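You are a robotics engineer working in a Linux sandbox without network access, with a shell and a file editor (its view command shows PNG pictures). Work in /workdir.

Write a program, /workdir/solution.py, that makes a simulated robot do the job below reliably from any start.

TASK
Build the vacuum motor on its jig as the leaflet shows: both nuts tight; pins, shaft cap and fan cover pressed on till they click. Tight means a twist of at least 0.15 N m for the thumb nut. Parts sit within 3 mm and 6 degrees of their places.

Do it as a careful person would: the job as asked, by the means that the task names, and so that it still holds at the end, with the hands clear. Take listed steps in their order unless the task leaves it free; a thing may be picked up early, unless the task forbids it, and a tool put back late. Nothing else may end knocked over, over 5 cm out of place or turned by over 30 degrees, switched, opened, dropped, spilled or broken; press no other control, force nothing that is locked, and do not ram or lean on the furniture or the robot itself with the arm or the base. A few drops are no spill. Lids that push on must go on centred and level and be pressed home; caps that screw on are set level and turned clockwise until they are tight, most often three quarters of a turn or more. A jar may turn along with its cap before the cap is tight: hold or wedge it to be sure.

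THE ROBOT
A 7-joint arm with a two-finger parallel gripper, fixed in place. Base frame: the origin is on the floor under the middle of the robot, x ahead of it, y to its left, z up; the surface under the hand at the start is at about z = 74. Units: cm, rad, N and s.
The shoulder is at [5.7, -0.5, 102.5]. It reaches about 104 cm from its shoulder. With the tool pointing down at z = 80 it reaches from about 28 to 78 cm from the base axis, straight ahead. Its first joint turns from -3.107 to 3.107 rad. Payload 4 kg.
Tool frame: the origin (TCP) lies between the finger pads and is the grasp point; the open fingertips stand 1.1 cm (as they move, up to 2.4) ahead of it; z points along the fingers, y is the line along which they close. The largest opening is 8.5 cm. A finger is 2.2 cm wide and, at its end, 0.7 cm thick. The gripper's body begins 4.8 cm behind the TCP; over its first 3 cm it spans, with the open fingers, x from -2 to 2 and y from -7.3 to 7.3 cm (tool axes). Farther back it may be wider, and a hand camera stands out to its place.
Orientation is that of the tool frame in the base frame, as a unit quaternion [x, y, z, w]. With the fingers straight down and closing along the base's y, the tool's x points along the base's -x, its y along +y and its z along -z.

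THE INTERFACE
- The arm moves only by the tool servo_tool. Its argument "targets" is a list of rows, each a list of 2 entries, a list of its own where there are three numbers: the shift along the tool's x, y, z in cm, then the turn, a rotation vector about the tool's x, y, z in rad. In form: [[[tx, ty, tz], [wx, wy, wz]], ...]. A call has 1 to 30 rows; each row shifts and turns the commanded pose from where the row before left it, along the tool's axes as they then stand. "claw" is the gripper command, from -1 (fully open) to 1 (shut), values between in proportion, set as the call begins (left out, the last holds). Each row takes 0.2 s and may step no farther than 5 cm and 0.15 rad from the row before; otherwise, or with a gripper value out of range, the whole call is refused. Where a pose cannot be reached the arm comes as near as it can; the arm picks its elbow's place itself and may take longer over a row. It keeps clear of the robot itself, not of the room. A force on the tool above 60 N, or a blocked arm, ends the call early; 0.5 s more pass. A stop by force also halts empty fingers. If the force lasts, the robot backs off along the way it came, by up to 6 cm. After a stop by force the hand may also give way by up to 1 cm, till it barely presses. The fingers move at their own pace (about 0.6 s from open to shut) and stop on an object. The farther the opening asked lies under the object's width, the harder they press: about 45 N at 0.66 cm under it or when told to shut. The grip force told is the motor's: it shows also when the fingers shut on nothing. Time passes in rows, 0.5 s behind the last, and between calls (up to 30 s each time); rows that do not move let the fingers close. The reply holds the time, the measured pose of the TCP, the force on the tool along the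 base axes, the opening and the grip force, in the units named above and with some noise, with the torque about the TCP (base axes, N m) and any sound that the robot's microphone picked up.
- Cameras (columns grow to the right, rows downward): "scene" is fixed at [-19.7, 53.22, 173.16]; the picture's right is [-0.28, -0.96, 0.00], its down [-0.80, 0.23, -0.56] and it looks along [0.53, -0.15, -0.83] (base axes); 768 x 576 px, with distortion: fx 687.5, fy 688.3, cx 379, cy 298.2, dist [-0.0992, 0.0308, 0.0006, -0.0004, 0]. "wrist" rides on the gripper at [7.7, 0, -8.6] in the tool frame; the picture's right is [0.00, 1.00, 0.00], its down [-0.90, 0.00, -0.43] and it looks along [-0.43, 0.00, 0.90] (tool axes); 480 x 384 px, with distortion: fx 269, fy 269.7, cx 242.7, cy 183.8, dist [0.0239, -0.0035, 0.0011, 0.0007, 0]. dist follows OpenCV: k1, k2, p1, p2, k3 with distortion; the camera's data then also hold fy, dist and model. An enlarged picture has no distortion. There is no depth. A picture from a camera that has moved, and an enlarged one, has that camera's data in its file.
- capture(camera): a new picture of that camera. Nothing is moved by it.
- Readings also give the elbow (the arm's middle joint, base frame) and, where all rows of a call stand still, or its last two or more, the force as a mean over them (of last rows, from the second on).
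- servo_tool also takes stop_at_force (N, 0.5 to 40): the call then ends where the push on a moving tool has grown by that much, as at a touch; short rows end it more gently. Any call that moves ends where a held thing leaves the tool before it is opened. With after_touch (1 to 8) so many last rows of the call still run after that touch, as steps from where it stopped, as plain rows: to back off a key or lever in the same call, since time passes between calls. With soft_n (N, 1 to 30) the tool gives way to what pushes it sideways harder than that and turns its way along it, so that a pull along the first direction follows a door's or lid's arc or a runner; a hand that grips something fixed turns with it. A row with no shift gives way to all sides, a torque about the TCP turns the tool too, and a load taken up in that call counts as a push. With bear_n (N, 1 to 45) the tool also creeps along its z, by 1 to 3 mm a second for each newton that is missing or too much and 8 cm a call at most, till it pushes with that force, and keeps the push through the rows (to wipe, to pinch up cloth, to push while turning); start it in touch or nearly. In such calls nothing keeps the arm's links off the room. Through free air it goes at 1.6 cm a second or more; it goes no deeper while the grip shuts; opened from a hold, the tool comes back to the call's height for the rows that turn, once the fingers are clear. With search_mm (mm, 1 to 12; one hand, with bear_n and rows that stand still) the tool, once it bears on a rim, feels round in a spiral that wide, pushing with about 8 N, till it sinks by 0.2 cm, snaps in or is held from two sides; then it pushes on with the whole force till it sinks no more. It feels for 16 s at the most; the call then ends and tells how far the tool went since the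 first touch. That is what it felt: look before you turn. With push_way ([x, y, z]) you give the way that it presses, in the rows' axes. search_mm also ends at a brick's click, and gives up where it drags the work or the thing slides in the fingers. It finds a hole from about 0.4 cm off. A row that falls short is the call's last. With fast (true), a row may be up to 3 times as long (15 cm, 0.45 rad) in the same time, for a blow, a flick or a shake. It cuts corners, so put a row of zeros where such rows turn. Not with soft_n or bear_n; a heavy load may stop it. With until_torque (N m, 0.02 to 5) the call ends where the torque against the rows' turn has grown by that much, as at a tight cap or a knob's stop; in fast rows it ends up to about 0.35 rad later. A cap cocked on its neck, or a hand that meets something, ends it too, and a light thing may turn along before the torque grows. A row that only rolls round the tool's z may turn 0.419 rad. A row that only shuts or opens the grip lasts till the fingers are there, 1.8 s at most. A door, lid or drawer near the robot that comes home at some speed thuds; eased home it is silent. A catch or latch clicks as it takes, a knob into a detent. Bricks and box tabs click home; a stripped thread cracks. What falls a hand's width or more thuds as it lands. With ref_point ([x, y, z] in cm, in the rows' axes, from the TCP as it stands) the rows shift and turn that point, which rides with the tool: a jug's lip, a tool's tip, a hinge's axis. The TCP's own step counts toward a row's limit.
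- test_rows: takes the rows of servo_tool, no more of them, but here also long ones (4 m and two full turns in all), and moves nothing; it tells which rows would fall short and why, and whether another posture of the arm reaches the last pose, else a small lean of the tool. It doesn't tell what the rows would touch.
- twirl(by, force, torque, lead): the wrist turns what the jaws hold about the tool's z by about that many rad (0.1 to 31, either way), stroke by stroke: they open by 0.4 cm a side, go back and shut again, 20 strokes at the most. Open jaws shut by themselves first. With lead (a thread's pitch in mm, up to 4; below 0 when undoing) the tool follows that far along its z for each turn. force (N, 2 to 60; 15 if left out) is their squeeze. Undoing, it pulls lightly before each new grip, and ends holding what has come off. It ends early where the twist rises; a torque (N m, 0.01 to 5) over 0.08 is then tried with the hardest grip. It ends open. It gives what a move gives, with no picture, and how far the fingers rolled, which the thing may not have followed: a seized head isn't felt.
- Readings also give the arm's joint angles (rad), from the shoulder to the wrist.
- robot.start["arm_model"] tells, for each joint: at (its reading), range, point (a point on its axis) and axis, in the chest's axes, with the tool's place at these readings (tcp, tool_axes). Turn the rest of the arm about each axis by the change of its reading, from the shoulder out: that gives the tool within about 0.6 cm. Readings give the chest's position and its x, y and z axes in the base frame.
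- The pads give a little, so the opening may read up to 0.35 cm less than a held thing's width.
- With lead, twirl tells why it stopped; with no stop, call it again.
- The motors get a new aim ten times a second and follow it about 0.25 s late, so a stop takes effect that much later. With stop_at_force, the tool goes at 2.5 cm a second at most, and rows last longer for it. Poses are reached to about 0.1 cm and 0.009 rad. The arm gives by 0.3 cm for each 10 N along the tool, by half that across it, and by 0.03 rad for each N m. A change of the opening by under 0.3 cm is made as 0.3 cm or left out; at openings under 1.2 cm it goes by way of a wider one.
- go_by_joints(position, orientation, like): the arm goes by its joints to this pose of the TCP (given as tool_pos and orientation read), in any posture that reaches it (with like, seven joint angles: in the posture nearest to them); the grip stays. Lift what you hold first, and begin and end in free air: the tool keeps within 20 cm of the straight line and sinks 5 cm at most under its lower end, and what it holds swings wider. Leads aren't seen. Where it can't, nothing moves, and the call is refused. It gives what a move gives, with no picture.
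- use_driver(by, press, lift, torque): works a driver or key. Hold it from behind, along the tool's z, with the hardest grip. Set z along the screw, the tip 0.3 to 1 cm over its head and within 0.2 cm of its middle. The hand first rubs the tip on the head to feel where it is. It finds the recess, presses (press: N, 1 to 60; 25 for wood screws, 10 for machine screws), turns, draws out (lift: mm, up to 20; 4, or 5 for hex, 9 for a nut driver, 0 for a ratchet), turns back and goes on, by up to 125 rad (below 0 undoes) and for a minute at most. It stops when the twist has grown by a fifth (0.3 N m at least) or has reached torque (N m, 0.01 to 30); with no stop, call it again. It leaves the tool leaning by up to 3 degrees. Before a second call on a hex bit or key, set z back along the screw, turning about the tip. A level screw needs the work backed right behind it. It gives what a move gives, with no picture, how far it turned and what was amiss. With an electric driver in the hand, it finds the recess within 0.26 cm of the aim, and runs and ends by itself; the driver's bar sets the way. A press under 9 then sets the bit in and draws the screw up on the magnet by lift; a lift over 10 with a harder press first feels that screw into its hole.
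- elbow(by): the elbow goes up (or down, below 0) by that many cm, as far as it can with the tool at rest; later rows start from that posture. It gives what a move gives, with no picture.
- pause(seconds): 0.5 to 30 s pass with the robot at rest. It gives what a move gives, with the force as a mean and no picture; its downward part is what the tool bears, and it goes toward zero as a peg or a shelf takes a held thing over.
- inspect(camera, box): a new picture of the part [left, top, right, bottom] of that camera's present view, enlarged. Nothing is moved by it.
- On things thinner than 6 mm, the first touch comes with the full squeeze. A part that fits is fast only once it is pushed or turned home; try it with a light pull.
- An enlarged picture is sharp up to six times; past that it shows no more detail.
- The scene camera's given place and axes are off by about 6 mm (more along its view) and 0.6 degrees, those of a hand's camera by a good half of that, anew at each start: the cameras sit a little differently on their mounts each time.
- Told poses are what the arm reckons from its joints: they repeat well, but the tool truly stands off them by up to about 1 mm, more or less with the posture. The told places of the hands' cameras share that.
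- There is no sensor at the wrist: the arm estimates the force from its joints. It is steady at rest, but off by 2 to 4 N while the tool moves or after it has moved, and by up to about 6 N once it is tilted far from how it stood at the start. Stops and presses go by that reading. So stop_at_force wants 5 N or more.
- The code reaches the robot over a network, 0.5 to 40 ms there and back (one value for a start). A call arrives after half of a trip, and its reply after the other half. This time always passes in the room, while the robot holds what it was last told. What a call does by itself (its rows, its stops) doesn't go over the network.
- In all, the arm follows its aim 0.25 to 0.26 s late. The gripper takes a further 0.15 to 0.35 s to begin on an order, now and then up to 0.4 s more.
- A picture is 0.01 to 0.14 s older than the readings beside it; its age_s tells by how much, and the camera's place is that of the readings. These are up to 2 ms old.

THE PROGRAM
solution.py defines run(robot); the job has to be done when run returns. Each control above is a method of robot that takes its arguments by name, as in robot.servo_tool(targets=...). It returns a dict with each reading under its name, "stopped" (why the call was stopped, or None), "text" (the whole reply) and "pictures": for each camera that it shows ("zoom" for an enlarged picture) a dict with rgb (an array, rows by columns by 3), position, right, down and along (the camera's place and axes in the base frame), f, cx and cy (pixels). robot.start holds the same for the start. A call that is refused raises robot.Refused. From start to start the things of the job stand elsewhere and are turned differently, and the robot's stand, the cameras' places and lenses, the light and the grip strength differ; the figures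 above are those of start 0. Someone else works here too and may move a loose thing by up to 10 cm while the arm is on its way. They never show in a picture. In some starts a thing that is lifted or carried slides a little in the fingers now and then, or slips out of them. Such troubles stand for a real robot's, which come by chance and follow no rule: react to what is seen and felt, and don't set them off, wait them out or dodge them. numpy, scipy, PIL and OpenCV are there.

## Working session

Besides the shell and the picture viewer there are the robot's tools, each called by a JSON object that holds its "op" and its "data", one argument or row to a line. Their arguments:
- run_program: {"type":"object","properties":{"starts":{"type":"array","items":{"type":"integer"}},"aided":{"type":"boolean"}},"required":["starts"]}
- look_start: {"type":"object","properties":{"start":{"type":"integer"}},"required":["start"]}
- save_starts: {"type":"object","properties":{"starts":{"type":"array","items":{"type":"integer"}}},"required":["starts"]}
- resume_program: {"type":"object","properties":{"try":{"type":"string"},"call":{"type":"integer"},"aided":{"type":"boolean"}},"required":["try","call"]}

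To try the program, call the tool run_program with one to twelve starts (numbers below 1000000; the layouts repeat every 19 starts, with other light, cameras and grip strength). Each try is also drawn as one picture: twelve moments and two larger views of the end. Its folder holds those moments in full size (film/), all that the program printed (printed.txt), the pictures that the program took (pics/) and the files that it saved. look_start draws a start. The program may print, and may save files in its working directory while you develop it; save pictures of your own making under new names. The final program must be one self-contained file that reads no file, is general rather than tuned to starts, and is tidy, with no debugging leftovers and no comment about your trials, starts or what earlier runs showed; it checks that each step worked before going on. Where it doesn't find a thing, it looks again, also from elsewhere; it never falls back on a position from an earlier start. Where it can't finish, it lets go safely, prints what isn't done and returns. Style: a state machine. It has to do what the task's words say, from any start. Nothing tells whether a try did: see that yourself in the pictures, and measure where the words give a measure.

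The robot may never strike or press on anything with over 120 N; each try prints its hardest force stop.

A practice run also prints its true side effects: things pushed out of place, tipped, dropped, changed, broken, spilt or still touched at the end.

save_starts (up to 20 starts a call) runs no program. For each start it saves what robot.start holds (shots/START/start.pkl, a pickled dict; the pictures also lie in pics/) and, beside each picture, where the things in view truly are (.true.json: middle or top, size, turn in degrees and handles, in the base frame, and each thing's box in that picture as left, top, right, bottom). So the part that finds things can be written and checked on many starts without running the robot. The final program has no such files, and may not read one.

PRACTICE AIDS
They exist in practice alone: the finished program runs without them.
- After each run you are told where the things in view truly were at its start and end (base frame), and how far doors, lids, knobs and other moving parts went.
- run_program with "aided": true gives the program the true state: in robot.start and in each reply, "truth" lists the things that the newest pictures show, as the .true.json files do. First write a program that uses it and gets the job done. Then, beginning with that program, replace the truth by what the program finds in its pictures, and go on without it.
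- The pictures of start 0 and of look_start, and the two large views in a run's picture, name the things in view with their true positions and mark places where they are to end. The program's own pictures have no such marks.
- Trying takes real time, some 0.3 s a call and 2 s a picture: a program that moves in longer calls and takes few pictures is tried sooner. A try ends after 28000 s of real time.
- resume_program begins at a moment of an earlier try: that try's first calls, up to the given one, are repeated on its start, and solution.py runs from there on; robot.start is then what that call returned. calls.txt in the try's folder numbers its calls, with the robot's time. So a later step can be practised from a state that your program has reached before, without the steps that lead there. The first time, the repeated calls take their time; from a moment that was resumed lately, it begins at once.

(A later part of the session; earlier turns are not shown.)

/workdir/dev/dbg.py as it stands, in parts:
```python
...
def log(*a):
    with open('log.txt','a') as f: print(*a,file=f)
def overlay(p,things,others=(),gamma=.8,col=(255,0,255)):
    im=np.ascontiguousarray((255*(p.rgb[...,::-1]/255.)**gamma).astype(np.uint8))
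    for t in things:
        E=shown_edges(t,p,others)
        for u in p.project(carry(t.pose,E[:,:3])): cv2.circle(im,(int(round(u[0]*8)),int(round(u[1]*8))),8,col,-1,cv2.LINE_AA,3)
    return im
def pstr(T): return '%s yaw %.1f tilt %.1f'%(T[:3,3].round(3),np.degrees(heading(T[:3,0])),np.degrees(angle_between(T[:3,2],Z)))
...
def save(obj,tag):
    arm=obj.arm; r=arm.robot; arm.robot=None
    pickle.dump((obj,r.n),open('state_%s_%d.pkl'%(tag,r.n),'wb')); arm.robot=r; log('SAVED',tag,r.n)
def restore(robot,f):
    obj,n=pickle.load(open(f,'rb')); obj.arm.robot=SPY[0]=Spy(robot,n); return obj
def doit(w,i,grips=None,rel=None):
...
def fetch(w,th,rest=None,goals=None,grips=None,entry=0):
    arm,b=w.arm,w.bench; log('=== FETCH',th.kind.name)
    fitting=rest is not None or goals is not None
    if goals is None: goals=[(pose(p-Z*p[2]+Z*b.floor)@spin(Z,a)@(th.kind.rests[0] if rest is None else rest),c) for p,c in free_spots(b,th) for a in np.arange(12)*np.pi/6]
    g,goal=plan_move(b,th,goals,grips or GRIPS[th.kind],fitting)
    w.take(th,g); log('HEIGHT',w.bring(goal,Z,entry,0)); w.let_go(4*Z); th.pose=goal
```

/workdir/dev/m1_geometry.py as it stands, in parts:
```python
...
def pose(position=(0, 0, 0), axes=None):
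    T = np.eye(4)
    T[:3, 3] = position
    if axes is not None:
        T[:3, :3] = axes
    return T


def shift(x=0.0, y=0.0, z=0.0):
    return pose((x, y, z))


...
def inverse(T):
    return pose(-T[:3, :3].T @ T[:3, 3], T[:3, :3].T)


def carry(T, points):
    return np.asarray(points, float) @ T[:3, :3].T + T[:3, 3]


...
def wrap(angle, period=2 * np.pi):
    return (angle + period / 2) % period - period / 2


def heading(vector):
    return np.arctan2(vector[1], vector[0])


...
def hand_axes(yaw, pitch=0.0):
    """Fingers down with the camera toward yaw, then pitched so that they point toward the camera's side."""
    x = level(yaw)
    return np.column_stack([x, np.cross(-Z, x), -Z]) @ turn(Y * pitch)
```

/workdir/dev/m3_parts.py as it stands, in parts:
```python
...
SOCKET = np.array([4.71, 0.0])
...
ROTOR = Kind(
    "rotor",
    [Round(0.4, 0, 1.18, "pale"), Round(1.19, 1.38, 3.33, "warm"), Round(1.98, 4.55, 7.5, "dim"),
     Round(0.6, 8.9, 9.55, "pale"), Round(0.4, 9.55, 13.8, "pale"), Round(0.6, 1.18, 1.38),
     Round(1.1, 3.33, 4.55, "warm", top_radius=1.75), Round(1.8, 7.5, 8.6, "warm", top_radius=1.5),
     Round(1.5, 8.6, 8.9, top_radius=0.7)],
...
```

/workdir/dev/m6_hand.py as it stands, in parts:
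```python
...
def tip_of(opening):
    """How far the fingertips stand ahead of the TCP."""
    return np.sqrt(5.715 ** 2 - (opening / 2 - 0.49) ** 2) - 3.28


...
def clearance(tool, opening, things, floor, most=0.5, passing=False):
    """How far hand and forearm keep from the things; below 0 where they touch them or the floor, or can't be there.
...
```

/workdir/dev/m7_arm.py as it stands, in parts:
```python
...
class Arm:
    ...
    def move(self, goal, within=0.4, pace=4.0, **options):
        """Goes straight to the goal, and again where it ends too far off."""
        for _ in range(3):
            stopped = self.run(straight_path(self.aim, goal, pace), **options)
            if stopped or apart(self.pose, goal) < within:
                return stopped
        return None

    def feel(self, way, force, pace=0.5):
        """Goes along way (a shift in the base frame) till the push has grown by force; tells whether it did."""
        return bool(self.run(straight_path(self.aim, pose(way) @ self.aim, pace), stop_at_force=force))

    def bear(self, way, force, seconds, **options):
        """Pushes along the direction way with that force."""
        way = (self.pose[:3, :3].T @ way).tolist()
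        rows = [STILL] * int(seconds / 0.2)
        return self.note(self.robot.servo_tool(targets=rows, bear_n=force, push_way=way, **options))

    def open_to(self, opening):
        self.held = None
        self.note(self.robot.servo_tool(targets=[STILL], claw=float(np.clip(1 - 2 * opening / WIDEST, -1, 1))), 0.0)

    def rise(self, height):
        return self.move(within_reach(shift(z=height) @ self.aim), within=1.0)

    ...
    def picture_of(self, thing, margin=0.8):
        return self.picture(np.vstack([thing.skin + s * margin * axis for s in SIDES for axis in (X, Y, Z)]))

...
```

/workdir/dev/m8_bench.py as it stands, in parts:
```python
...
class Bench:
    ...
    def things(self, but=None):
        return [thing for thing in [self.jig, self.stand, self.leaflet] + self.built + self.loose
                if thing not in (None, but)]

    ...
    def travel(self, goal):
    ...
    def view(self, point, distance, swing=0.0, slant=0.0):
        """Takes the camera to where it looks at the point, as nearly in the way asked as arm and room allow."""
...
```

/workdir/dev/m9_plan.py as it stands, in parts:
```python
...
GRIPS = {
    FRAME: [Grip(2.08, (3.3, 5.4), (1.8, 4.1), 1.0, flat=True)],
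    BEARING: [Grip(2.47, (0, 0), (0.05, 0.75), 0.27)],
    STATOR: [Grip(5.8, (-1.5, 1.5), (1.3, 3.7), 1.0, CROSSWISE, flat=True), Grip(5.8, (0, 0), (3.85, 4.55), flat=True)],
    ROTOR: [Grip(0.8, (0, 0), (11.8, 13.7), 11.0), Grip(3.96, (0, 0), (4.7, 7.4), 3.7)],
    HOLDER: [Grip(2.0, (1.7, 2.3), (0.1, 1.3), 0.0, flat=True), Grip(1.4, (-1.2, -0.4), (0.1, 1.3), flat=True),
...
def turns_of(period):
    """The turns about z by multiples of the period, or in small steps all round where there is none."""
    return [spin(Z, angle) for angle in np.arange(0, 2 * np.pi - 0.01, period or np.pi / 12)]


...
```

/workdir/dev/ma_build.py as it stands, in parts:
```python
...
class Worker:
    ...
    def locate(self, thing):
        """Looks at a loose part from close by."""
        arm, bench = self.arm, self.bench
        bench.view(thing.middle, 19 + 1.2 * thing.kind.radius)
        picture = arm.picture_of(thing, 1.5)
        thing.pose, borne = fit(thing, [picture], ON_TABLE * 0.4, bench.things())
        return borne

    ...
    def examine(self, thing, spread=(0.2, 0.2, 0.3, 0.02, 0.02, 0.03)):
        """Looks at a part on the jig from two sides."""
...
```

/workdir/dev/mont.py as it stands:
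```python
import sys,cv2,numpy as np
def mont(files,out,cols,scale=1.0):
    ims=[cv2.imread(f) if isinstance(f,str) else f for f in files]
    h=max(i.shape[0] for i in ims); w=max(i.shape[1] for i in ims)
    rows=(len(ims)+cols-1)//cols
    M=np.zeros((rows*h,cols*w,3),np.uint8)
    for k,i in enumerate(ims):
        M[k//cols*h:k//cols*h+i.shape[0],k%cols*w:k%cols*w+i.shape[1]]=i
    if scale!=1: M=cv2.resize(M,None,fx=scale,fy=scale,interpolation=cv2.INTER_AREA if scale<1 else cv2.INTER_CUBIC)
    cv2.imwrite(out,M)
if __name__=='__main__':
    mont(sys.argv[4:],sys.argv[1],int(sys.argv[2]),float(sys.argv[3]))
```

```bash
cd /workdir/dev; cat m9_plan.py ma_build.py dbg.py ../solution.py lg.sh; ls ../runs
```

```text
from m8_bench import *


# ---------------------------------------------------------------- how each part can be held

class Grip:
    """A way to hold a part. The pads close along y of frame and touch the patch that xs and zs span in it.

    lowest: how far down the upright part the fingertips may reach where it is built in; None for a grip that only
    serves to move it. squeeze: how far under its width the jaws are asked to go; None to shut them.
    flat: the pads meet faces that lie one way only, not a cylinder round the part's axis.
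    """

    def __init__(self, width, xs, zs, lowest=None, frame=UPRIGHT, squeeze=None, flat=False):
        self.width, self.lowest, self.frame, self.squeeze, self.flat = width, lowest, frame, squeeze, flat
        self.patch = np.array([(x, 0, z) for x in np.unique(np.linspace(*xs, 5)) for z in np.linspace(*zs, 7)])


ENDWISE, CROSSWISE = spin(X, np.pi / 2), spin(Z, np.pi / 2)
GRIPS = {
    FRAME: [Grip(2.08, (3.3, 5.4), (1.8, 4.1), 1.0, flat=True)],
    BEARING: [Grip(2.47, (0, 0), (0.05, 0.75), 0.27)],
    STATOR: [Grip(5.8, (-1.5, 1.5), (1.3, 3.7), 1.0, CROSSWISE, flat=True), Grip(5.8, (0, 0), (3.85, 4.55), flat=True)],
    ROTOR: [Grip(0.8, (0, 0), (11.8, 13.7), 11.0), Grip(3.96, (0, 0), (4.7, 7.4), 3.7)],
    HOLDER: [Grip(2.0, (1.7, 2.3), (0.1, 1.3), 0.0, flat=True), Grip(1.4, (-1.2, -0.4), (0.1, 1.3), flat=True),
             Grip(1.4, (-2.6, -1.8), (0.1, 1.3), flat=True),
             Grip(5.8, (-0.5, 0.5), (0.3, 1.1), None, shift(-0.5) @ CROSSWISE, flat=True)],
    PIN: [Grip(1.18, (0, 0), (1.6, 2.55), 0.85), Grip(2.6, (0, 0), (-0.1, 0.1), None, shift(z=1.3) @ ENDWISE)],
    BRACKET: [Grip(3.54, (0, 0), (2.2, 2.9), 2.25)],
    NUT: [Grip(2.14, (0, 0), (0.9, 1.6), 1.1)],
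    SPACER: [Grip(1.7, (0, 0), (0.1, 0.9), 0.2)],
    IMPELLER: [Grip(3.56, (0, 0), (1.2, 2.05), 1.2)],
    COLLAR: [Grip(1.48, (0, 0), (0.3, 0.85), 0.45)],
    CAP: [Grip(1.4, (0, 0), (0.8, 1.8), 0.3), Grip(2.0, (-0.4, 0.4), (-0.4, 0.4), None, shift(z=1.0) @ ENDWISE)],
    COVER: [Grip(4.34, (0, 0), (4.5, 5.4), 4.45)],
    SEAL: [Grip(5.78, (0, 0), (0.1, 0.9), 0.35, squeeze=0.25)],
}


class Grasp:
    """A grip with the tool's pose on the part."""

    def __init__(self, grip, tool, cost):
        self.grip, self.tool, self.cost = grip, tool, cost
        self.opening = min(grip.width + 1.0, WIDEST)
        self.let_go = max(grip.width + 0.5, 1.3)


def turns_of(period):
    """The turns about z by multiples of the period, or in small steps all round where there is none."""
    return [spin(Z, angle) for angle in np.arange(0, 2 * np.pi - 0.01, period or np.pi / 12)]


def seat_pads(grip, frame, axes, limits):
    """Where the TCP goes so that the pads bear best on the patch, and how well they do (0 to 1).

    Each limit is a direction and the least level along it that the fingertips may reach."""
    patch, tip = carry(frame, grip.patch), tip_of(grip.width)
    middle = patch.mean(0)
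    flat = (patch - middle) @ axes
    x, depth = (grid.ravel() for grid in np.meshgrid(np.arange(-1.5, 1.51, 0.05), np.arange(-0.4, 2.0, 0.05)))
    offsets = np.column_stack([x, np.zeros_like(x), tip - depth])
    corners = np.vstack([tip_corners(grip.width), tip_corners(min(grip.width + 1.0, WIDEST))])
    allowed = np.ones(len(x), bool)
    for way, least in limits:
        allowed &= middle @ way + (corners @ axes.T @ way).min() - offsets @ axes.T @ way >= least
    if not allowed.any():
        return None, 0.0
    x, depth = x[allowed], depth[allowed]
    within = np.minimum(PAD - np.abs(x[:, None] + flat[:, 0]), depth[:, None] - flat[:, 2])
    bite = np.sqrt(np.clip(within / 0.6, 0, 1)).mean(1)
    best = np.argmax(bite - 0.02 * np.abs(x) - 0.01 * depth)
    return middle - axes @ offsets[allowed][best], bite[best]


def awkwardness(tool):
    tilt = np.arccos(np.clip(-tool[2, 2], -1, 1))
    yaw = wrap(heading(np.cross(Z, tool[:3, 1])) - heading(tool[:3, 3] - SHOULDER))
    return tilt ** 2 + 0.08 * yaw ** 2 if tilt < 1.25 else np.inf


def grasps_of(thing, grips, fitting):
    """All the ways to take the thing where it lies; with fitting, those that also let it be built in."""
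    floor, axis = thing.skin[:, 2].min(), thing.pose[:3, 2]
    for grip in grips:
        limits = [(Z, floor + 0.15)] + ([(axis, thing.pose[:3, 3] @ axis + grip.lowest)] if fitting else [])
        for own_turn in turns_of(thing.kind.period * grip.flat):
            frame = thing.pose @ own_turn @ grip.frame
            slope = abs(frame[2, 1])
            for roll in (0.0,) if fitting or not grip.flat else (0.0, -0.25, 0.25):
                for pitch in np.radians(np.arange(0, 360, 15)) if slope < 0.55 else ():
                    for flip in (0.0, np.pi) if grip.flat else (0.0,):
                        axes = frame[:3, :3] @ turn(Y * pitch) @ turn(Z * flip) @ turn(X * roll)
                        if -axes[2, 2] > 0.33:
                            place, bite = seat_pads(grip, frame, axes, limits)
                            if bite > 0.12:
                                cost = 0.8 * (1 - bite) + 3 * abs(roll) + 1.5 * slope + 0.5 * (grip.lowest is None)
                                yield Grasp(grip, inverse(thing.pose) @ pose(place, axes), cost)


def plan_move(bench, thing, goals, grips, fitting=True, way=Z, run=4.0):
    """The best grasp for taking the thing to one of the goals, and that goal; None where there is none.

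    goals are pairs of a pose and its cost. The thing comes to its goal from run away, on the side given by way
    (in the goal's axes if fitting)."""
    others, known = bench.things(but=thing), {}

    def crowding(tool, opening, grasp, steps, things):
        """A cost for coming near things at that pose and on the way to it."""
        key = (grasp.grip, opening, len(things), *np.round(tool[:3].ravel(), 1) + 0.0)
        if key not in known:
            gap = clearance(tool, grasp.grip.width, others, bench.floor, 0.4)
            for step in steps:
                if gap > 0.06:
                    gap = min(gap, clearance(pose(step) @ tool, opening, things, bench.floor, 0.4))
            known[key] = 3 * (0.4 - gap) if gap > 0.06 else np.inf
        return known[key]

    choices = []
    for grasp in grasps_of(thing, grips, fitting):
        first = grasp.cost + awkwardness(thing.pose @ grasp.tool)
        if np.isfinite(first) and posture(thing.pose @ grasp.tool)[2] >= 0:
            choices += [(first + cost + awkwardness(goal @ grasp.tool), grasp, goal) for goal, cost in goals]
    best, least = None, np.inf
    for cost, grasp, goal in sorted(choices, key=lambda choice: choice[0]):
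        if cost >= least:
            break
        cost += crowding(thing.pose @ grasp.tool, grasp.opening, grasp, [0 * Z, 1.5 * Z, 4 * Z], others + [thing])
        if cost < least:
            back = goal[:3, :3] @ way if fitting else Z
            cost += crowding(goal @ grasp.tool, grasp.let_go, grasp, [0 * Z, back * run / 2, back * run, 4 * Z], others)
        if cost < least:
            best, least = (grasp, goal), cost
    return best


def free_spots(bench, thing, count=6):
    """Places on the mat, handy to the arm and with room round them, other than where the thing lies."""
    cells = bench.cells[::3, ::3].reshape(-1, 3)
    reach = np.linalg.norm((cells - SHOULDER)[:, :2], axis=1)
    size = np.linalg.norm((thing.skin - thing.middle)[:, :2], axis=1).max()
    edge = ndimage.distance_transform_edt(bench.table)[::3, ::3].ravel() * MAP_CELL - size
    usable = (reach > 40) & (reach < 70) & (edge > 3) & (np.linalg.norm(cells - thing.middle, axis=1) > 5)
    cells, reach, room = cells[usable], reach[usable], edge[usable]
    for other in bench.things(but=thing):
        room = np.minimum(room, np.min([other.distance(cells + Z * z) for z in (0.5, 1.7, 5.0)], axis=0) - size)
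    costs = (0.25 * np.maximum(6 - room, 0) + ((reach - 54) / 16) ** 2
             + np.linalg.norm(cells - thing.middle, axis=1) / 100)
    spots = []
    for k in np.argsort(costs):
        if room[k] > 1.2 and all(np.linalg.norm(cells[k] - spot) > 6 for spot, _ in spots):
            spots.append((cells[k], costs[k]))
        if len(spots) == count:
            break
    return spots
from m9_plan import *


# ---------------------------------------------------------------- the leaflet's steps

class Step:
    """One part to build in. place is its pose on the end frame, and way the side from which it comes, in its own axes.

    entry: how far from its place it meets the work. release: how far from its place the fingers let it go.
    finish: what is done to it after that, "press" or "screw".
    """

    def __init__(self, name, kind, place, entry, release=0.0, way=Z, finish=None):
        self.name, self.kind, self.place, self.entry, self.release = name, kind, place, entry, release
        self.way, self.finish = way, finish


HALF_TURN = spin(Z, np.pi)
STEPS = [
    Step("end frame", FRAME, shift(), 1.2),
    Step("lower bearing", BEARING, shift(z=0.8), 0.72, 0.55),
    Step("stator", STATOR, shift(z=4.4), 6.5),
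    Step("rotor", ROTOR, shift(z=0.55), 8.5),
    Step("first brush holder", HOLDER, shift(*PIN_HOLE, 2.35), 4.2, way=X),
    Step("second brush holder", HOLDER, HALF_TURN @ shift(*PIN_HOLE, 2.35), 4.2, way=X),
    Step("first lock pin", PIN, shift(*PIN_HOLE, 2.66), 1.5, 0.8, finish="press"),
    Step("second lock pin", PIN, shift(*-PIN_HOLE, 2.66), 1.5, 0.8, finish="press"),
    Step("fan bracket", BRACKET, shift(z=8.2), 4.6),
    Step("upper bearing", BEARING, shift(z=10.5), 3.9, 0.5),
    Step("first thumb nut", NUT, shift(*ROD, 10.29), 1.4, finish="screw"),
    Step("second thumb nut", NUT, shift(*-ROD, 10.29), 1.4, finish="screw"),
    Step("spacer", SPACER, shift(z=11.3), 3.1),
    Step("impeller", IMPELLER, shift(z=12.3), 2.1),
    Step("collar", COLLAR, shift(z=12.55), 1.85, 1.5),
    Step("shaft cap", CAP, shift(z=13.42), 1.0, finish="press"),
    Step("fan cover", COVER, shift(z=9.8), 5.0, finish="press"),
    Step("inlet seal", SEAL, shift(z=14.05), 1.25),
]
ON_TABLE = np.array([1.0, 1.0, 0.1, 0.0, 0.0, 0.4])
IN_HAND = np.array([0.2, 0.04, 0.2, 0.01, 0.04, 0.02])


class Worker:
    """The skills that the steps are made of."""

    def __init__(self, arm, bench):
        self.arm, self.bench, self.grasp = arm, bench, None

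    def locate(self, thing):
        """Looks at a loose part from close by."""
        arm, bench = self.arm, self.bench
        bench.view(thing.middle, 19 + 1.2 * thing.kind.radius)
        picture = arm.picture_of(thing, 1.5)
        thing.pose, borne = fit(thing, [picture], ON_TABLE * 0.4, bench.things())
        return borne

    def take(self, thing, grasp):
        arm, bench = self.arm, self.bench
        bench.travel(within_reach(shift(z=4.0) @ thing.pose @ grasp.tool))
        arm.open_to(grasp.opening)
        thing.pose, borne = fit(thing, [arm.picture_of(thing)], ON_TABLE * 0.15, bench.things())
        goal = thing.pose @ grasp.tool
        if arm.move(shift(z=1.5) @ goal, within=0.5, stop_at_force=15) or arm.move(goal, 0.15, 0.5, stop_at_force=12):
            raise Trouble(f"the fingers met something on their way to the {thing.kind.name}")
        grip = grasp.grip
        arm.open_to(grip.width - grip.squeeze if grip.squeeze else 0.0)
        if abs(arm.opening - grip.width + 0.1) > 0.4:
            raise Trouble(f"the fingers did not get the {thing.kind.name}")
        aside = (inverse(arm.pose) @ thing.pose @ grasp.tool)[1, 3]
        thing.pose = pose(-aside * arm.pose[:3, 1]) @ thing.pose
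        arm.held, arm.held_width, self.grasp = thing, grip.width, grasp
        arm.rise(3.0)
        self.look_in_hand()

    def look_in_hand(self):
        arm, thing = self.arm, self.arm.held
        picture = arm.picture_of(thing, 0.5)
        about = arm.pose @ shift(z=tip_of(arm.held_width) - 0.6)
        thing.pose, borne = fit(thing, [picture], IN_HAND, about=about)
        return borne

    def tool_for(self, place):
        """The tool's pose that has the held part at that place."""
        return place @ inverse(self.arm.held.pose) @ self.arm.pose

    def bring(self, goal, way, entry, release):
        """Takes the held part over its goal and in, to within release of it; tells how far from the goal it ends."""
        arm, thing = self.arm, self.arm.held

        def tool(height):
            return self.tool_for(pose(way * height) @ goal)

        def height():
            return (thing.pose[:3, 3] - goal[:3, 3]) @ way

        self.bench.travel(tool(entry + 2.0))
        self.look_in_hand()
        arm.move(tool(entry + 1.1), pace=0.6)
        arm.move(tool(entry + 0.4), pace=0.4)
        end = release or -0.4
        stopped = arm.run(straight_path(arm.aim, tool(end), 0.3), stop_at_force=10)
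        return height()

    def let_go(self, back):
        arm = self.arm
        arm.open_to(self.grasp.let_go)
        arm.move(within_reach(pose(back) @ arm.aim), within=1.0, pace=1.5)

    def examine(self, thing, spread=(0.2, 0.2, 0.3, 0.02, 0.02, 0.03)):
        """Looks at a part on the jig from two sides."""
        pictures, top = [], thing.middle
        for swing in (-0.9, 0.9):
            self.bench.view(top, 19 + thing.kind.radius, swing, 0.45)
            pictures.append(self.arm.picture_of(thing))
        thing.pose, borne = fit(thing, pictures, np.array(spread), self.bench.things())
        return borne
"""development hooks: logging, pickling, drawing"""
import sys,os,time,pickle,copyreg,json
sys.path.insert(0,'/workdir/dev')
import m3_parts as P3, m4_vision as V, m6_hand as H
from m8_bench import *
np.set_printoptions(suppress=True,precision=3,linewidth=200)
KINDS={k.name:k for k in vars(P3).values() if isinstance(k,Kind)}
def _kind(n,o=None): return KINDS[n] if o is None else hand_kind(o)
def _red(k):
    if k.name=='hand': return _kind,('hand',round(float(2*(k.solids[1].middle[1]-k.solids[1].half[1])),1))
    return _kind,(k.name,)
copyreg.pickle(Kind,_red)
def _pic(d,eye,hand): return Picture(d,eye,hand)
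copyreg.pickle(Picture,lambda p:(_pic,({'rgb':p.rgb,'f':p.f,'cx':p.centre[0],'cy':p.centre[1]},p.eye,p.hand)))
def log(*a):
    with open('log.txt','a') as f: print(*a,file=f)
def overlay(p,things,others=(),gamma=.8,col=(255,0,255)):
    im=np.ascontiguousarray((255*(p.rgb[...,::-1]/255.)**gamma).astype(np.uint8))
    for t in things:
        E=shown_edges(t,p,others)
        for u in p.project(carry(t.pose,E[:,:3])): cv2.circle(im,(int(round(u[0]*8)),int(round(u[1]*8))),8,col,-1,cv2.LINE_AA,3)
    return im
def pstr(T): return '%s yaw %.1f tilt %.1f'%(T[:3,3].round(3),np.degrees(heading(T[:3,0])),np.degrees(angle_between(T[:3,2],Z)))
NAMES={FRAME:'end frame',STATOR:'wound stator',ROTOR:'wound rotor',BRACKET:'fan bracket',SPACER:'shaft spacer',IMPELLER:'fan impeller',COLLAR:'flanged collar',SEAL:'inlet seal',BEARING:'motor bearing',HOLDER:'brush holder',CAP:'shaft cap',COVER:'fan cover',PIN:'lock pin',NUT:'thumb nut'}
class Spy:
    """logs every call"""
    def __init__(s,robot,n=0): s.r=robot; s.n=n; s.start=robot.start; s.Refused=robot.Refused
    def __getattr__(s,name):
        f=getattr(s.r,name)
        def g(**k):
            try: r=f(**k)
            except Exception as e:
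                s.n+=1; log('#%d'%s.n,name,'REFUSED',e); raise
            s.n+=1
            if name not in('inspect','capture'):
                o={a:(np.round(b,2).tolist() if not isinstance(b,(bool,str)) else b) for a,b in k.items() if a not in('targets','like','orientation')}
                known=('stopped','text','time','tool_pos','orientation','wrist_force','wrist_torque','opening','grip_force','joint angles','elbow','pictures','truth','chest position','chest axes',"joints allow a turn about the tool's z of")
                if 'tool_pos' in r:
                    log('#%d'%s.n,name[:5],len(k.get('targets',[])),o or '','t',r['time'],r['tool_pos'],'F',r['wrist_force'],'o',r['opening'],'q',np.round(r['joint angles'],1).tolist() if r['stopped'] else '',r['stopped'] or '',{a:b for a,b in r.items() if a not in known} or '')
                else: log('#%d'%s.n,name,r['text'])
                if name=='twirl' or 'bear_n' in k: log('   TEXT',' / '.join(l for l in r['text'].split('\n') if not l.startswith(('time','tool_pos','orientation','joint','elbow','chest','opening'))))
            return r
        return g
import ma_build as MA
from ma_build import *
_fit=V.fit; SHOT=[0]; SPY=[None]
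def spyfit(thing,pictures,spread,others=(),about=None,**k):
    r=_fit(thing,pictures,spread,others,about,**k); SHOT[0]+=1; n='f%04d_%02d'%(SPY[0].n if SPY[0] else 0,SHOT[0]%100)
    ab=pose(thing.middle) if about is None else about
    log('FIT',n,thing.kind.name,'step',step_of(inverse(ab)@r[0]@inverse(thing.pose)@ab),'borne %.2f'%r[1],pstr(r[0]))
    os.makedirs('fits',exist_ok=True)
    cv2.imwrite('fits/%s.png'%n,np.hstack([overlay(p,[Thing(thing.kind,r[0])],[o for o in others if o is not thing]) for p in pictures]))
    pickle.dump((thing,pictures,spread,others,about),open('fits/%s.pkl'%n,'wb'))
    return r
MA.fit=spyfit
def save(obj,tag):
    arm=obj.arm; r=arm.robot; arm.robot=None
    pickle.dump((obj,r.n),open('state_%s_%d.pkl'%(tag,r.n),'wb')); arm.robot=r; log('SAVED',tag,r.n)
def restore(robot,f):
    obj,n=pickle.load(open(f,'rb')); obj.arm.robot=SPY[0]=Spy(robot,n); return obj
def doit(w,i,grips=None,rel=None):
    arm,b=w.arm,w.bench; st=STEPS[i]; log('=== STEP',st.name)
    base=b.built[0].pose
    th=sorted([t for t in b.loose if t.kind is st.kind],key=lambda t:np.linalg.norm(t.middle-base[:3,3]))[0]
    arm.open_to(8.5); w.locate(th)
    way=st.place[:3,:3]@st.way
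    G=[(base@st.place@pose(st.way*st.release)@t,0) for t in turns_of(th.kind.period)]
    r=plan_move(b,th,G,grips or [g for g in GRIPS[th.kind] if g.lowest is not None][:1],True,st.way,st.entry-st.release+1)
    if r is None:
        fetch(w,th); w.locate(th)
        r=plan_move(b,th,G,grips or [g for g in GRIPS[th.kind] if g.lowest is not None][:1],True,st.way,st.entry-st.release+1)
    g,goal=r; goal=goal@pose(-st.way*st.release); way=goal[:3,:3]@st.way
    w.take(th,g); save(w,'held%d'%i)
    log('HEIGHT',w.bring(goal,way,st.entry,st.release))
    w.let_go(4*Z); b.loose.remove(th); b.built.append(th); th.pose=goal
    w.examine(th); log('REL',pstr(inverse(goal)@th.pose))
    save(w,'s%d'%i); return th
def fetch(w,th,rest=None,goals=None,grips=None,entry=0):
    arm,b=w.arm,w.bench; log('=== FETCH',th.kind.name)
    fitting=rest is not None or goals is not None
    if goals is None: goals=[(pose(p-Z*p[2]+Z*b.floor)@spin(Z,a)@(th.kind.rests[0] if rest is None else rest),c) for p,c in free_spots(b,th) for a in np.arange(12)*np.pi/6]
    g,goal=plan_move(b,th,goals,grips or GRIPS[th.kind],fitting)
    w.take(th,g); log('HEIGHT',w.bring(goal,Z,entry,0)); w.let_go(4*Z); th.pose=goal
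import sys; sys.path.insert(0,'/workdir/dev')
from dbg import *
def run(robot):
    w=restore(robot,'/workdir/runs/010_start0/state_s0_102.pkl'); arm,b=w.arm,w.bench; arm.aim=arm.pose
    doit(w,1); doit(w,2)
    th=[t for t in b.loose if t.kind is ROTOR][0]
    w.examine(b.stand,(.3,.3,.1,0,0,.03)); arm.open_to(8.5); w.locate(th)
    fetch(w,th,goals=[(b.stand.pose@shift(*SOCKET,0.1)@t,0) for t in turns_of(0)],grips=GRIPS[ROTOR][1:],entry=3.1)
    w.examine(th,(.2,.2,.5,.04,.04,0)); log('REL',pstr(inverse(b.stand.pose)@th.pose)); save(w,'rotorup')
#!/bin/bash
# compact log of a run
f=$(ls -d /workdir/runs/${1}* | tail -1)/log.txt
sed -E "s/ q +\{'mean force[^}]*\}//; s/ q +$//; s/stopped in row ([0-9]+): the force on the tool changed.*/TOUCH row \1/; s/\{'stop_at_force': ([0-9]+)\}/saf\1/; s/ t [0-9.]+ / /; s/ +/ /g" $f | cut -c1-${2:-220}
002_start0
003_start0
004_start0
005_start0
006_start0
006_start1
006_start2
006_start3
006_start4
006_start5
006_start6
006_start7
006_start8
006_start9
007_start10
007_start11
007_start12
007_start13
007_start14
007_start15
007_start16
007_start17
007_start18
008_start0
008_start16
009_start0
009_start10
009_start16
009_start3
010_start0
011_start0
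012_start0
```

```bash
cd /workdir; ls; ls runs/005_start0 runs/004_start0 runs/003_start0 | head -60; cat dev/leaf.py; ls /tmp/*.png | head -50
```

```text
dev
pics
runs
shots
solution.py
start0
runs/003_start0:
calls.txt
film
film.png
pics
printed.txt
solution.py

runs/004_start0:
calls.txt
film
film.png
log.pkl
pics
printed.txt
solution.py

runs/005_start0:
calls.txt
film
film.png
pics
pics.pkl
printed.txt
solution.py
import json,numpy as np,cv2
d='runs/002_start0/pics/'
def cam(i):
    j=json.load(open(d+'%03d_zoom.json'%i)); return j, cv2.imread(d+'%03d_zoom.png'%i)
j1,im1=cam(1)
def K(j): return np.array([[j['f'],0,j['cx']],[0,j['f'],j['cy']],[0,0,1]])
src=np.float32([[139,287],[499,15],[637,294],[355,570]])
W,H=2100,1500
Hm=cv2.getPerspectiveTransform(src,np.float32([[0,0],[W,0],[W,H],[0,H]]))
out=cv2.warpPerspective(im1,Hm,(W,H),flags=cv2.INTER_CUBIC)
for i in range(2,11):
    j,im=cam(i)
    M=Hm@K(j1)@np.linalg.inv(K(j))
    w=cv2.warpPerspective(im,M,(W,H),flags=cv2.INTER_CUBIC)
    m=cv2.warpPerspective(np.full(im.shape[:2],255,np.uint8),M,(W,H))
    m=cv2.erode(m,np.ones((9,9)))
    out[m==255]=w[m==255]
cv2.imwrite('/tmp/v/leaf.png',out)ls: cannot access '/tmp/*.png': No such file or directory
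```

```bash
cd /workdir; ls /tmp/v | head -80; mkdir -p /tmp/v; python dev/leaf.py; python -c "
import cv2
im=cv2.imread('/tmp/v/leaf.png'); print(im.shape); cv2.imwrite('/tmp/v/leaf_s.png',cv2.resize(im,None,fx=.75,fy=.75,interpolation=cv2.INTER_AREA))"
```

```text
a.png
m16.png
m3.png
p16.png
p3.png
(1500, 2100, 3)
```

View /tmp/v/leaf_s.png

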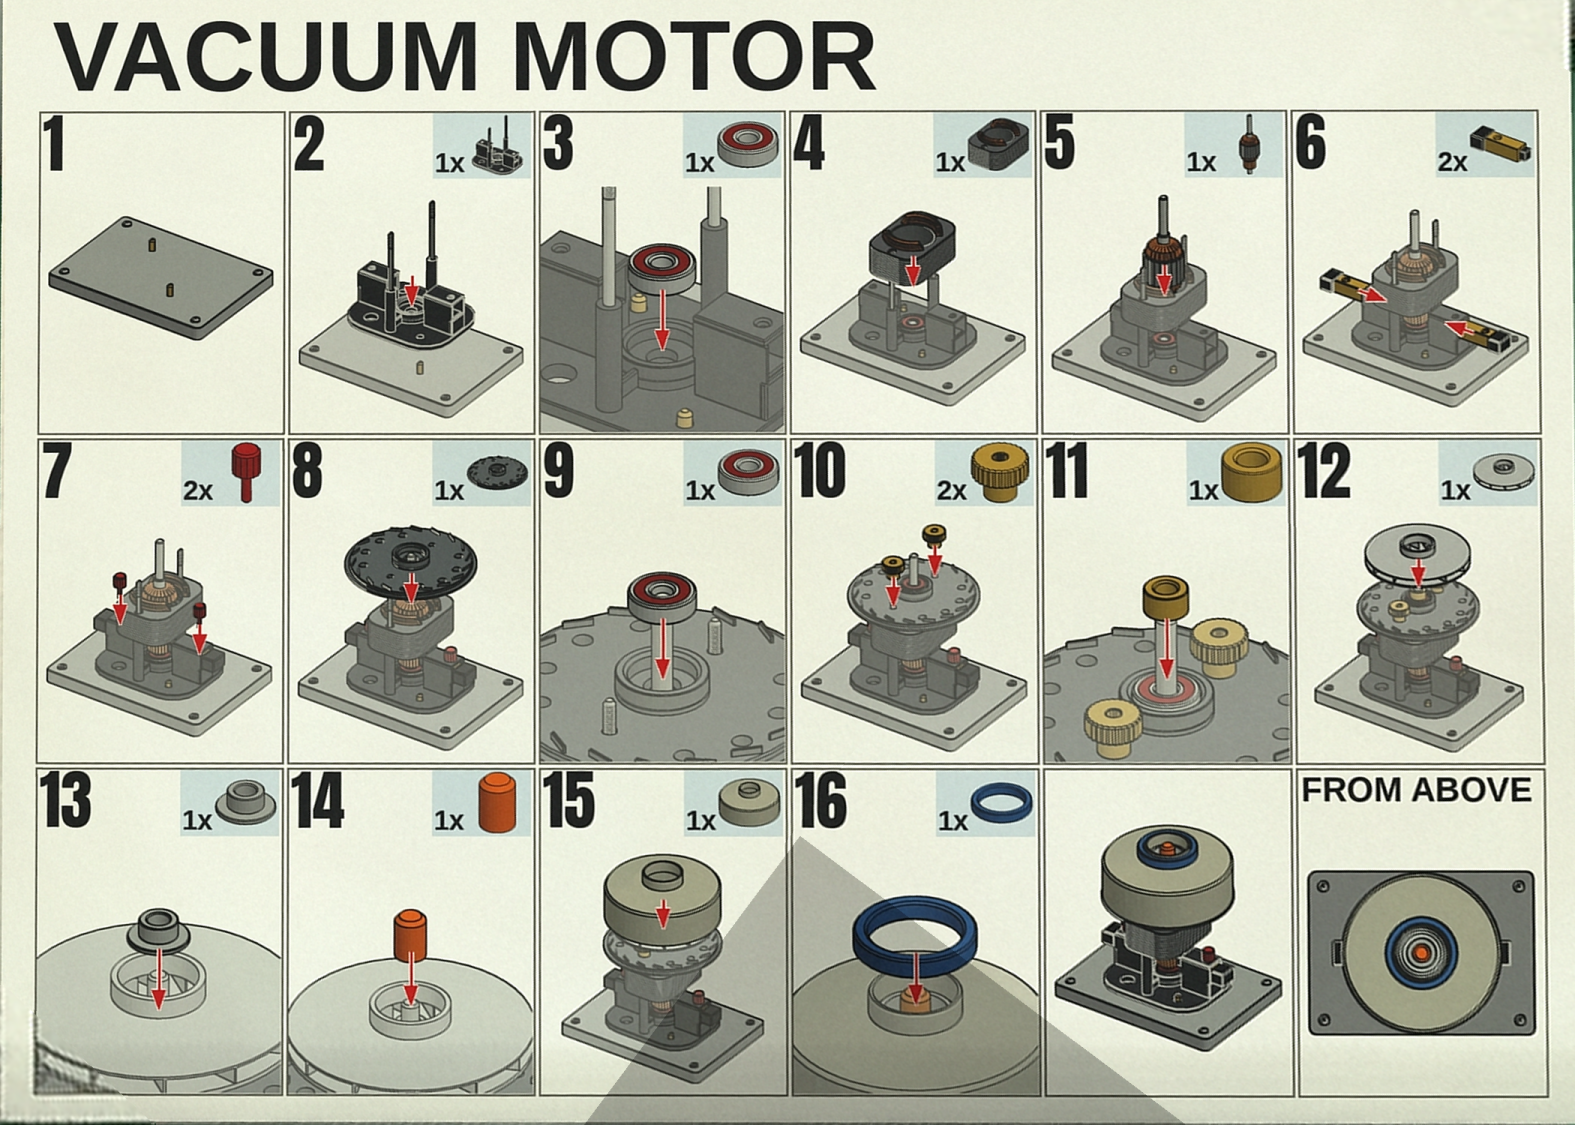

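```bash
cd /workdir; dev/lg.sh 012 | sed -n 1,40p; cat > solution.py <<'EOF'
import sys; sys.path.insert(0,'/workdir/dev')
from dbg import *
def run(robot):
    w=restore(robot,'/workdir/runs/012_start0/state_s1_125.pkl'); arm,b=w.arm,w.bench
    fr=b.built[0]; th=b.built[1]
    log('frame',pstr(fr.pose)); log('bearing',pstr(inverse(fr.pose)@th.pose))
    # close looks from the side
    for k,(sw,sl) in enumerate(((0,0.0),(0.6,0.9))):
        b.view(th.middle,17,sw,sl); p=arm.picture_of(th,1.0); cv2.imwrite('look%d.png'%k,overlay(p,[th,fr],b.things()))
    arm.open_to(0)
    yaw=heading(fr.pose[:3,0])
    if abs(wrap(yaw-heading(th.middle-SHOULDER)))>np.pi/2: yaw+=np.pi
    best=None
    for dy in (0,np.pi/4,np.pi/2,-np.pi/4,-np.pi/2):
        T=pose(carry(fr.pose,[0,0,2.2+tip_of(0)]),hand_axes(yaw+dy)); c=clearance(T,0,b.things(but=th),b.floor,1.0); c2=clearance(shift(z=-.7)@T,0,[t for t in b.things(but=th)],b.floor,1.0); log(dy,c,c2)
        if best is None or c>best[0]+.05: best=(c,T)
    T=best[1]
    b.travel(shift(z=12)@T); arm.move(shift(z=1)@T,stop_at_force=10)
    arm.feel(-Z*2,6,0.3); log('touch',carry(inverse(fr.pose),carry(arm.pose,[0,0,tip_of(0)])))
    for F in (5,10,20,35):
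        arm.bear(-Z,F,2); log('bear',F,carry(inverse(fr.pose),carry(arm.pose,[0,0,tip_of(0)])))
    arm.rise(12); arm.open_to(8.5)
    th.pose=fr.pose@shift(z=.9); w.examine(th); log('REL',pstr(inverse(fr.pose)@th.pose))
    save(w,'s1b')
EOF
```

```text
=== STEP lower bearing
#103 servo 1 {'claw': -1.0} [46.89, 22.51, 94.4] F [-1.1, 1.6, -2.5] o 8.52
#104 servo 16 [32.75, 19.82, 85.54] F [-1.0, 1.1, -0.2] o 8.52
FIT f0105_01 bearing step [-0.008 -0.046 0.002 -0. 0. 0. ] borne 0.84 [35.412 21.647 73.969] yaw 0.0 tilt 0.0
#106 servo 17 [36.27, 21.52, 80.73] F [0.3, 3.0, -0.5] o 8.52
#107 servo 1 {'claw': 0.19} [36.28, 21.52, 80.75] F [0.2, 3.0, -0.5] o 3.48
FIT f0108_02 bearing step [-0.037 -0.007 0.002 0. 0. 0. ] borne 0.83 [35.375 21.64 73.971] yaw 0.0 tilt 0.0
#109 servo 2 saf15 [36.25, 21.4, 78.19] F [0.7, 0.7, -1.2] o 3.48
#110 servo 4 saf12 [36.24, 21.41, 76.77] F [0.3, 1.3, -1.3] o 3.48
#111 servo 1 {'claw': 1.0} [36.25, 21.41, 76.81] F [0.0, 2.1, -0.8] o 2.56
#112 servo 2 [36.25, 21.45, 79.76] F [0.9, 0.5, -1.9] o 2.56
FIT f0113_03 bearing step [-0.041 0.015 0.02 -0. 0.021 0.003] borne 0.52 [35.365 21.701 76.944] yaw -0.2 tilt 1.2
SAVED held1 113
#114 servo 16 [47.06, 34.39, 81.7] F [-0.4, 2.5, -2.1] o 2.56
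FIT f0115_04 bearing step [ 0.019 0.001 -0.022 -0.001 -0.013 0.003] borne 0.78 [46.373 35.099 78.916] yaw -30.0 tilt 0.6
#116 servo 3 [47.05, 34.42, 80.88] F [-0.4, 1.4, -0.7] o 2.56
#117 servo 3 [47.06, 34.43, 80.21] F [-0.1, 1.1, -2.0] o 2.56
#118 servo 3 saf10 [47.06, 34.41, 79.64] F [-0.6, 1.3, -0.5] o 2.56
HEIGHT 0.5801863281642847
#119 servo 1 {'claw': 0.3} [47.08, 34.38, 79.61] F [-1.0, 1.7, -1.7] o 2.79
#120 servo 4 [47.07, 34.36, 83.6] F [-1.9, 1.1, -1.4] o 3.08
#121 servo 23 [37.28, 36.63, 83.3] F [0.0, 1.5, -1.4] o 3.08
#123 servo 30 [46.81, 25.82, 83.29] F [-0.3, 1.0, -1.0] o 3.08
#124 servo 1 [46.82, 25.81, 83.33] F [-0.2, 1.1, -1.3] o 3.08
FIT f0125_05 bearing step [0.084 0.034 0.619 0.003 0.001 0. ] borne 0.91 [46.48 35.074 76.883] yaw -29.9 tilt 0.2
REL [0.055 0.072 0.619] yaw 0.0 tilt 0.2
SAVED s1 125
=== STEP stator
#126 servo 1 {'claw': -1.0} [46.8, 25.71, 83.36] F [0.4, 0.8, -2.2] o 8.52
#127 servo 14 [13.1, 50.75, 90.58] F [0.2, 0.5, -0.9] o 8.52
FIT f0128_06 stator step [-0.002 -0.039 -0.002 0. 0. -0. ] borne 0.69 [13.89 55.991 73.954] yaw 41.2 tilt 0.0
#129 servo 13 [13.95, 55.92, 80.71] F [0.5, 1.1, -1.2] o 8.52
#130 servo 1 {'claw': -0.6} [13.93, 55.92, 80.81] F [-0.3, 0.5, -0.9] o 6.84
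FIT f0131_07 stator step [-0.007 -0.009 0.003 -0. -0. 0.001] borne 0.63 [13.883 55.981 73.957] yaw 41.3 tilt 0.0
#132 servo 2 saf15 [13.88, 55.94, 78.34] F [-0.1, 0.8, -1.0] o 6.84
#133 servo 5 saf12 [13.86, 56.0, 76.8] F [-0.1, 1.1, -0.2] o 6.84
#134 servo 1 {'claw': 1.0} [13.78, 56.01, 76.84] F [-2.2, 0.2, 0.0] o 5.88
#135 servo 2 [13.87, 55.99, 79.75] F [1.4, 0.4, -6.6] o 5.88
FIT f0136_08 stator step [ 0.091 0.006 -0.113 0.001 -0.001 0.002] borne 0.82 [13.912 56.048 76.956] yaw 41.2 tilt 0.2
SAVED held2 136
```

{"op": "resume_program", "data": {
  "try": "012_start0",
  "call": 125
}}

```text
start 0: the program ran to its end; ended at 244 s after 19 calls; force stops 0; side effects: none; picture: runs/013_start0/film.png
truly, at the start (base frame, cm): end frame middle [25.2, 42.9, 79.8], turned -14.0 degrees; wound stator middle [13.8, 56.0, 76.3], turned -139.0 degrees; wound rotor middle [55.9, 0.4, 76.0], turned -8.0 degrees; fan bracket middle [23.2, 70.0, 75.5], turned -80.0 degrees; shaft spacer middle [35.6, 48.5, 74.5], turned -54.0 degrees; fan impeller middle [40.8, 56.9, 75.0], turned -44.0 degrees; flanged collar middle [48.6, 22.7, 74.5], turned -15.0 degrees; inlet seal middle [54.6, 43.1, 74.5], turned 122.0 degrees; motor bearing middle [35.4, 21.6, 74.4], turned 52.0 degrees; brush holder middle [29.1, 31.4, 74.7], turned 56.0 degrees; motor bearing middle [67.5, -3.2, 74.4], turned 170.0 degrees; brush holder middle [48.9, 46.7, 74.7], turned -140.0 degrees; shaft cap middle [62.3, 38.0, 74.7], turned 169.0 degrees; fan cover middle [80.7, 10.7, 76.7], turned -14.0 degrees; lock pin middle [67.4, 5.3, 74.6], turned -108.0 degrees; lock pin middle [54.7, 48.3, 74.6], turned 79.0 degrees
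truly, at the end (base frame, cm): end frame middle [46.4, 35.0, 81.2], turned -45.0 degrees; wound stator middle [13.8, 56.0, 76.3], turned -139.0 degrees; wound rotor middle [55.9, 0.4, 76.0], turned -8.0 degrees; fan bracket middle [23.2, 70.0, 75.5], turned -80.0 degrees; shaft spacer middle [35.6, 48.5, 74.5], turned -54.0 degrees; fan impeller middle [40.8, 56.9, 75.0], turned -44.0 degrees; flanged collar middle [48.6, 22.7, 74.5], turned -15.0 degrees; inlet seal middle [54.6, 43.1, 74.5], turned 122.0 degrees; motor bearing middle [46.4, 35.1, 76.8], turned 21.0 degrees; brush holder middle [29.1, 31.4, 74.7], turned 56.0 degrees; brush holder middle [48.9, 46.7, 74.7], turned -140.0 degrees; shaft cap middle [62.3, 38.0, 74.7], turned 169.0 degrees; fan cover middle [80.7, 10.7, 76.7], turned -14.0 degrees; lock pin middle [54.7, 48.3, 74.6], turned 79.0 degrees; thumb nut middle [50.4, 11.0, 74.9], turned -92.0 degrees; thumb nut middle [45.4, 14.1, 74.9], turned 79.0 degrees
```

```bash
cd /workdir; dev/lg.sh 013 400; python dev/mont.py /tmp/v/a.png 2 1 runs/013_start0/look0.png runs/013_start0/look1.png
```

```text
frame [46.396 35.038 75.464] yaw 135.1 tilt 0.0
bearing [-0.035 -0.084 1.419] yaw -165.0 tilt 0.2
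#126 servo 14 [39.73, 29.19, 87.89] F [-1.2, -0.3, -2.0] o 3.08
#128 servo 15 [43.01, 22.15, 80.98] F [-1.6, 1.9, -3.0] o 3.08
#130 servo 1 {'claw': 1.0} [43.0, 22.15, 80.99] F [-1.1, 1.6, -2.5] o 0.0
0 -1.9980249040586369 -1.9980249040586369
0.7853981633974483 0.24050097606372134 0.014787199007697538
1.5707963267948966 0.6798153437052304 0.015216432474090213
-0.7853981633974483 0.24132441382581504 0.014899644907107046
-1.5707963267948966 -1.0 -1.0
#131 servo 17 [46.42, 34.99, 92.09] F [0.0, 0.9, -0.8] o 0.0
#132 servo 4 saf10 [46.38, 35.05, 81.06] F [-0.4, 0.9, -0.7] o 0.0
#133 servo 8 saf6 [46.41, 35.05, 80.01] F [0.5, -0.8, -0.3] o 0.0 q [0.4, 0.9, -0.5, 1.5, 0.5, 0.9, -0.3] TOUCH row 6
touch [-0.048 -0.073 2.111]
#134 servo 10 {'bear_n': 5, 'push_way': [-0.0, -0.01, 1.0]} [46.41, 35.06, 80.01] F [-0.6, -2.1, 4.7] o 0.0
 TEXT wrist_force: [-0.6, -2.1, 4.7] / mean force: [-0.63, -2.08, 4.63] / wrist_torque: [0.08, 0.0, 0.01] / grip_force: 36.1
bear 5 [-0.041 -0.08 2.111]
#135 servo 10 {'bear_n': 10, 'push_way': [-0.0, -0.01, 1.0]} [46.41, 35.05, 80.0] F [-2.0, -3.4, 9.9] o 0.0
 TEXT wrist_force: [-2.0, -3.4, 9.9] / mean force: [-1.9, -3.37, 9.65] / wrist_torque: [0.08, 0.0, 0.01] / grip_force: 34.8
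bear 10 [-0.046 -0.079 2.101]
#136 servo 10 {'bear_n': 20, 'push_way': [-0.0, -0.0, 1.0]} [46.41, 35.08, 79.57] F [-3.3, -1.9, 19.9] o 0.0
 TEXT wrist_force: [-3.3, -1.9, 19.9] / mean force: [-2.8, -1.83, 17.52] / wrist_torque: [-0.33, 0.27, 0.14] / grip_force: 35.0
bear 20 [-0.024 -0.1 1.671]
#137 servo 10 {'bear_n': 35, 'push_way': [-0.0, -0.0, 1.0]} [46.42, 35.07, 79.57] F [-7.9, -5.7, 34.1] o 0.0
 TEXT wrist_force: [-7.9, -5.7, 34.1] / mean force: [-7.63, -5.67, 33.89] / wrist_torque: [-0.37, 0.24, 0.06] / grip_force: 35.3
bear 35 [-0.032 -0.098 1.671]
#138 servo 5 [46.39, 35.1, 89.57] F [-0.5, 0.8, -0.8] o 0.0
#139 servo 2 [46.43, 35.04, 91.53] F [-0.5, 0.4, -1.5] o 0.0
#140 servo 1 {'claw': -1.0} [46.44, 35.04, 91.56] F [-0.5, 0.4, -1.5] o 8.52
#141 servo 16 [37.19, 36.62, 83.49] F [-1.1, 0.2, -1.5] o 8.52
#143 servo 25 [46.84, 25.73, 83.51] F [-0.9, 1.5, -1.3] o 8.52
FIT f0144_01 bearing step [ 0.053 0.034 0.093 -0.001 -0.001 -0. ] borne 0.89 [46.45 35.072 76.457] yaw 135.1 tilt 0.1
REL [-0.014 -0.062 0.993] yaw -0.0 tilt 0.1
SAVED s1b 144
```

View /tmp/v/a.png

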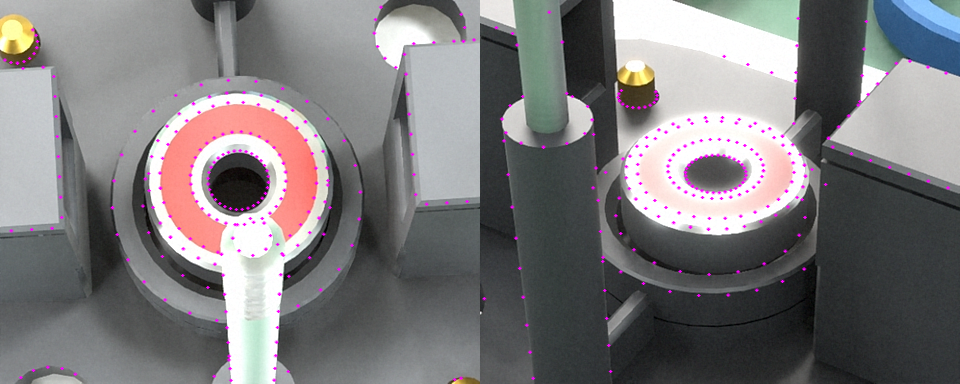

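```bash
cd /workdir
sed -i 's/Step("lower bearing", BEARING, shift(z=0.8), 0.72, 0.55)/Step("lower bearing", BEARING, shift(z=0.9), 0.62, 0.45)/; s/Step("stator", STATOR, shift(z=4.4), 6.5)/Step("stator", STATOR, shift(z=4.35), 6.6)/' dev/ma_build.py
cat > solution.py <<'EOF'
import sys; sys.path.insert(0,'/workdir/dev')
from dbg import *
def run(robot):
    w=restore(robot,'/workdir/runs/013_start0/state_s1b_144.pkl'); arm,b=w.arm,w.bench
    doit(w,2)
    th=[t for t in b.loose if t.kind is ROTOR][0]
    w.examine(b.stand,(.3,.3,.1,0,0,.03)); arm.open_to(8.5); w.locate(th)
    fetch(w,th,goals=[(b.stand.pose@shift(*SOCKET,0.4)@t,0) for t in turns_of(0)],grips=GRIPS[ROTOR][1:],entry=2.8)
    w.examine(th,(.2,.2,.5,.04,.04,0)); log('REL',pstr(inverse(b.stand.pose)@th.pose)); save(w,'rotorup')
    w.locate=lambda t:0
    doit(w,3)
EOF
sed -i 's/^def save(obj,tag):/def save(obj,tag):\n    obj.__dict__.pop("locate",None)/' dev/dbg.py
```

```text
(no output)
```

{"op": "resume_program", "data": {
  "try": "013_start0",
  "call": 144
}}

```text
start 0: the program ran to its end; ended at 377 s after 69 calls; force stops 0; side effects: none; picture: runs/014_start0/film.png
truly, at the start (base frame, cm): end frame middle [25.2, 42.9, 79.8], turned -14.0 degrees; wound stator middle [13.8, 56.0, 76.3], turned -139.0 degrees; wound rotor middle [55.9, 0.4, 76.0], turned -8.0 degrees; fan bracket middle [23.2, 70.0, 75.5], turned -80.0 degrees; shaft spacer middle [35.6, 48.5, 74.5], turned -54.0 degrees; fan impeller middle [40.8, 56.9, 75.0], turned -44.0 degrees; flanged collar middle [48.6, 22.7, 74.5], turned -15.0 degrees; inlet seal middle [54.6, 43.1, 74.5], turned 122.0 degrees; motor bearing middle [35.4, 21.6, 74.4], turned 52.0 degrees; brush holder middle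 [29.1, 31.4, 74.7], turned 56.0 degrees; motor bearing middle [67.5, -3.2, 74.4], turned 170.0 degrees; brush holder middle [48.9, 46.7, 74.7], turned -140.0 degrees; shaft cap middle [62.3, 38.0, 74.7], turned 169.0 degrees; fan cover middle [80.7, 10.7, 76.7], turned -14.0 degrees; lock pin middle [67.4, 5.3, 74.6], turned -108.0 degrees; lock pin middle [54.7, 48.3, 74.6], turned 79.0 degrees
truly, at the end (base frame, cm): end frame middle [46.3, 35.0, 81.2], turned -45.0 degrees; wound stator middle [46.2, 35.0, 82.1], turned 135.0 degrees; wound rotor middle [46.3, 35.0, 82.9], turned 135.0 degrees; fan bracket middle [23.2, 70.0, 75.5], turned -80.0 degrees; shaft spacer middle [35.6, 48.5, 74.5], turned -54.0 degrees; fan impeller middle [40.8, 56.9, 75.0], turned -44.0 degrees; flanged collar middle [48.6, 22.7, 74.5], turned -15.0 degrees; inlet seal middle [54.6, 43.1, 74.5], turned 122.0 degrees; brush holder middle [29.1, 31.4, 74.7], turned 56.0 degrees; motor bearing middle [67.5, -3.2, 74.4], turned 170.0 degrees; brush holder middle [48.9, 46.7, 74.7], turned -140.0 degrees; shaft cap middle [62.3, 38.0, 74.7], turned 169.0 degrees; fan cover middle [80.7, 10.7, 76.7], turned -14.0 degrees; lock pin middle [54.7, 48.3, 74.6], turned 79.0 degrees; thumb nut middle [50.4, 11.0, 74.9], turned -92.0 degrees; thumb nut middle [45.4, 14.1, 74.9], turned 79.0 degrees
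```

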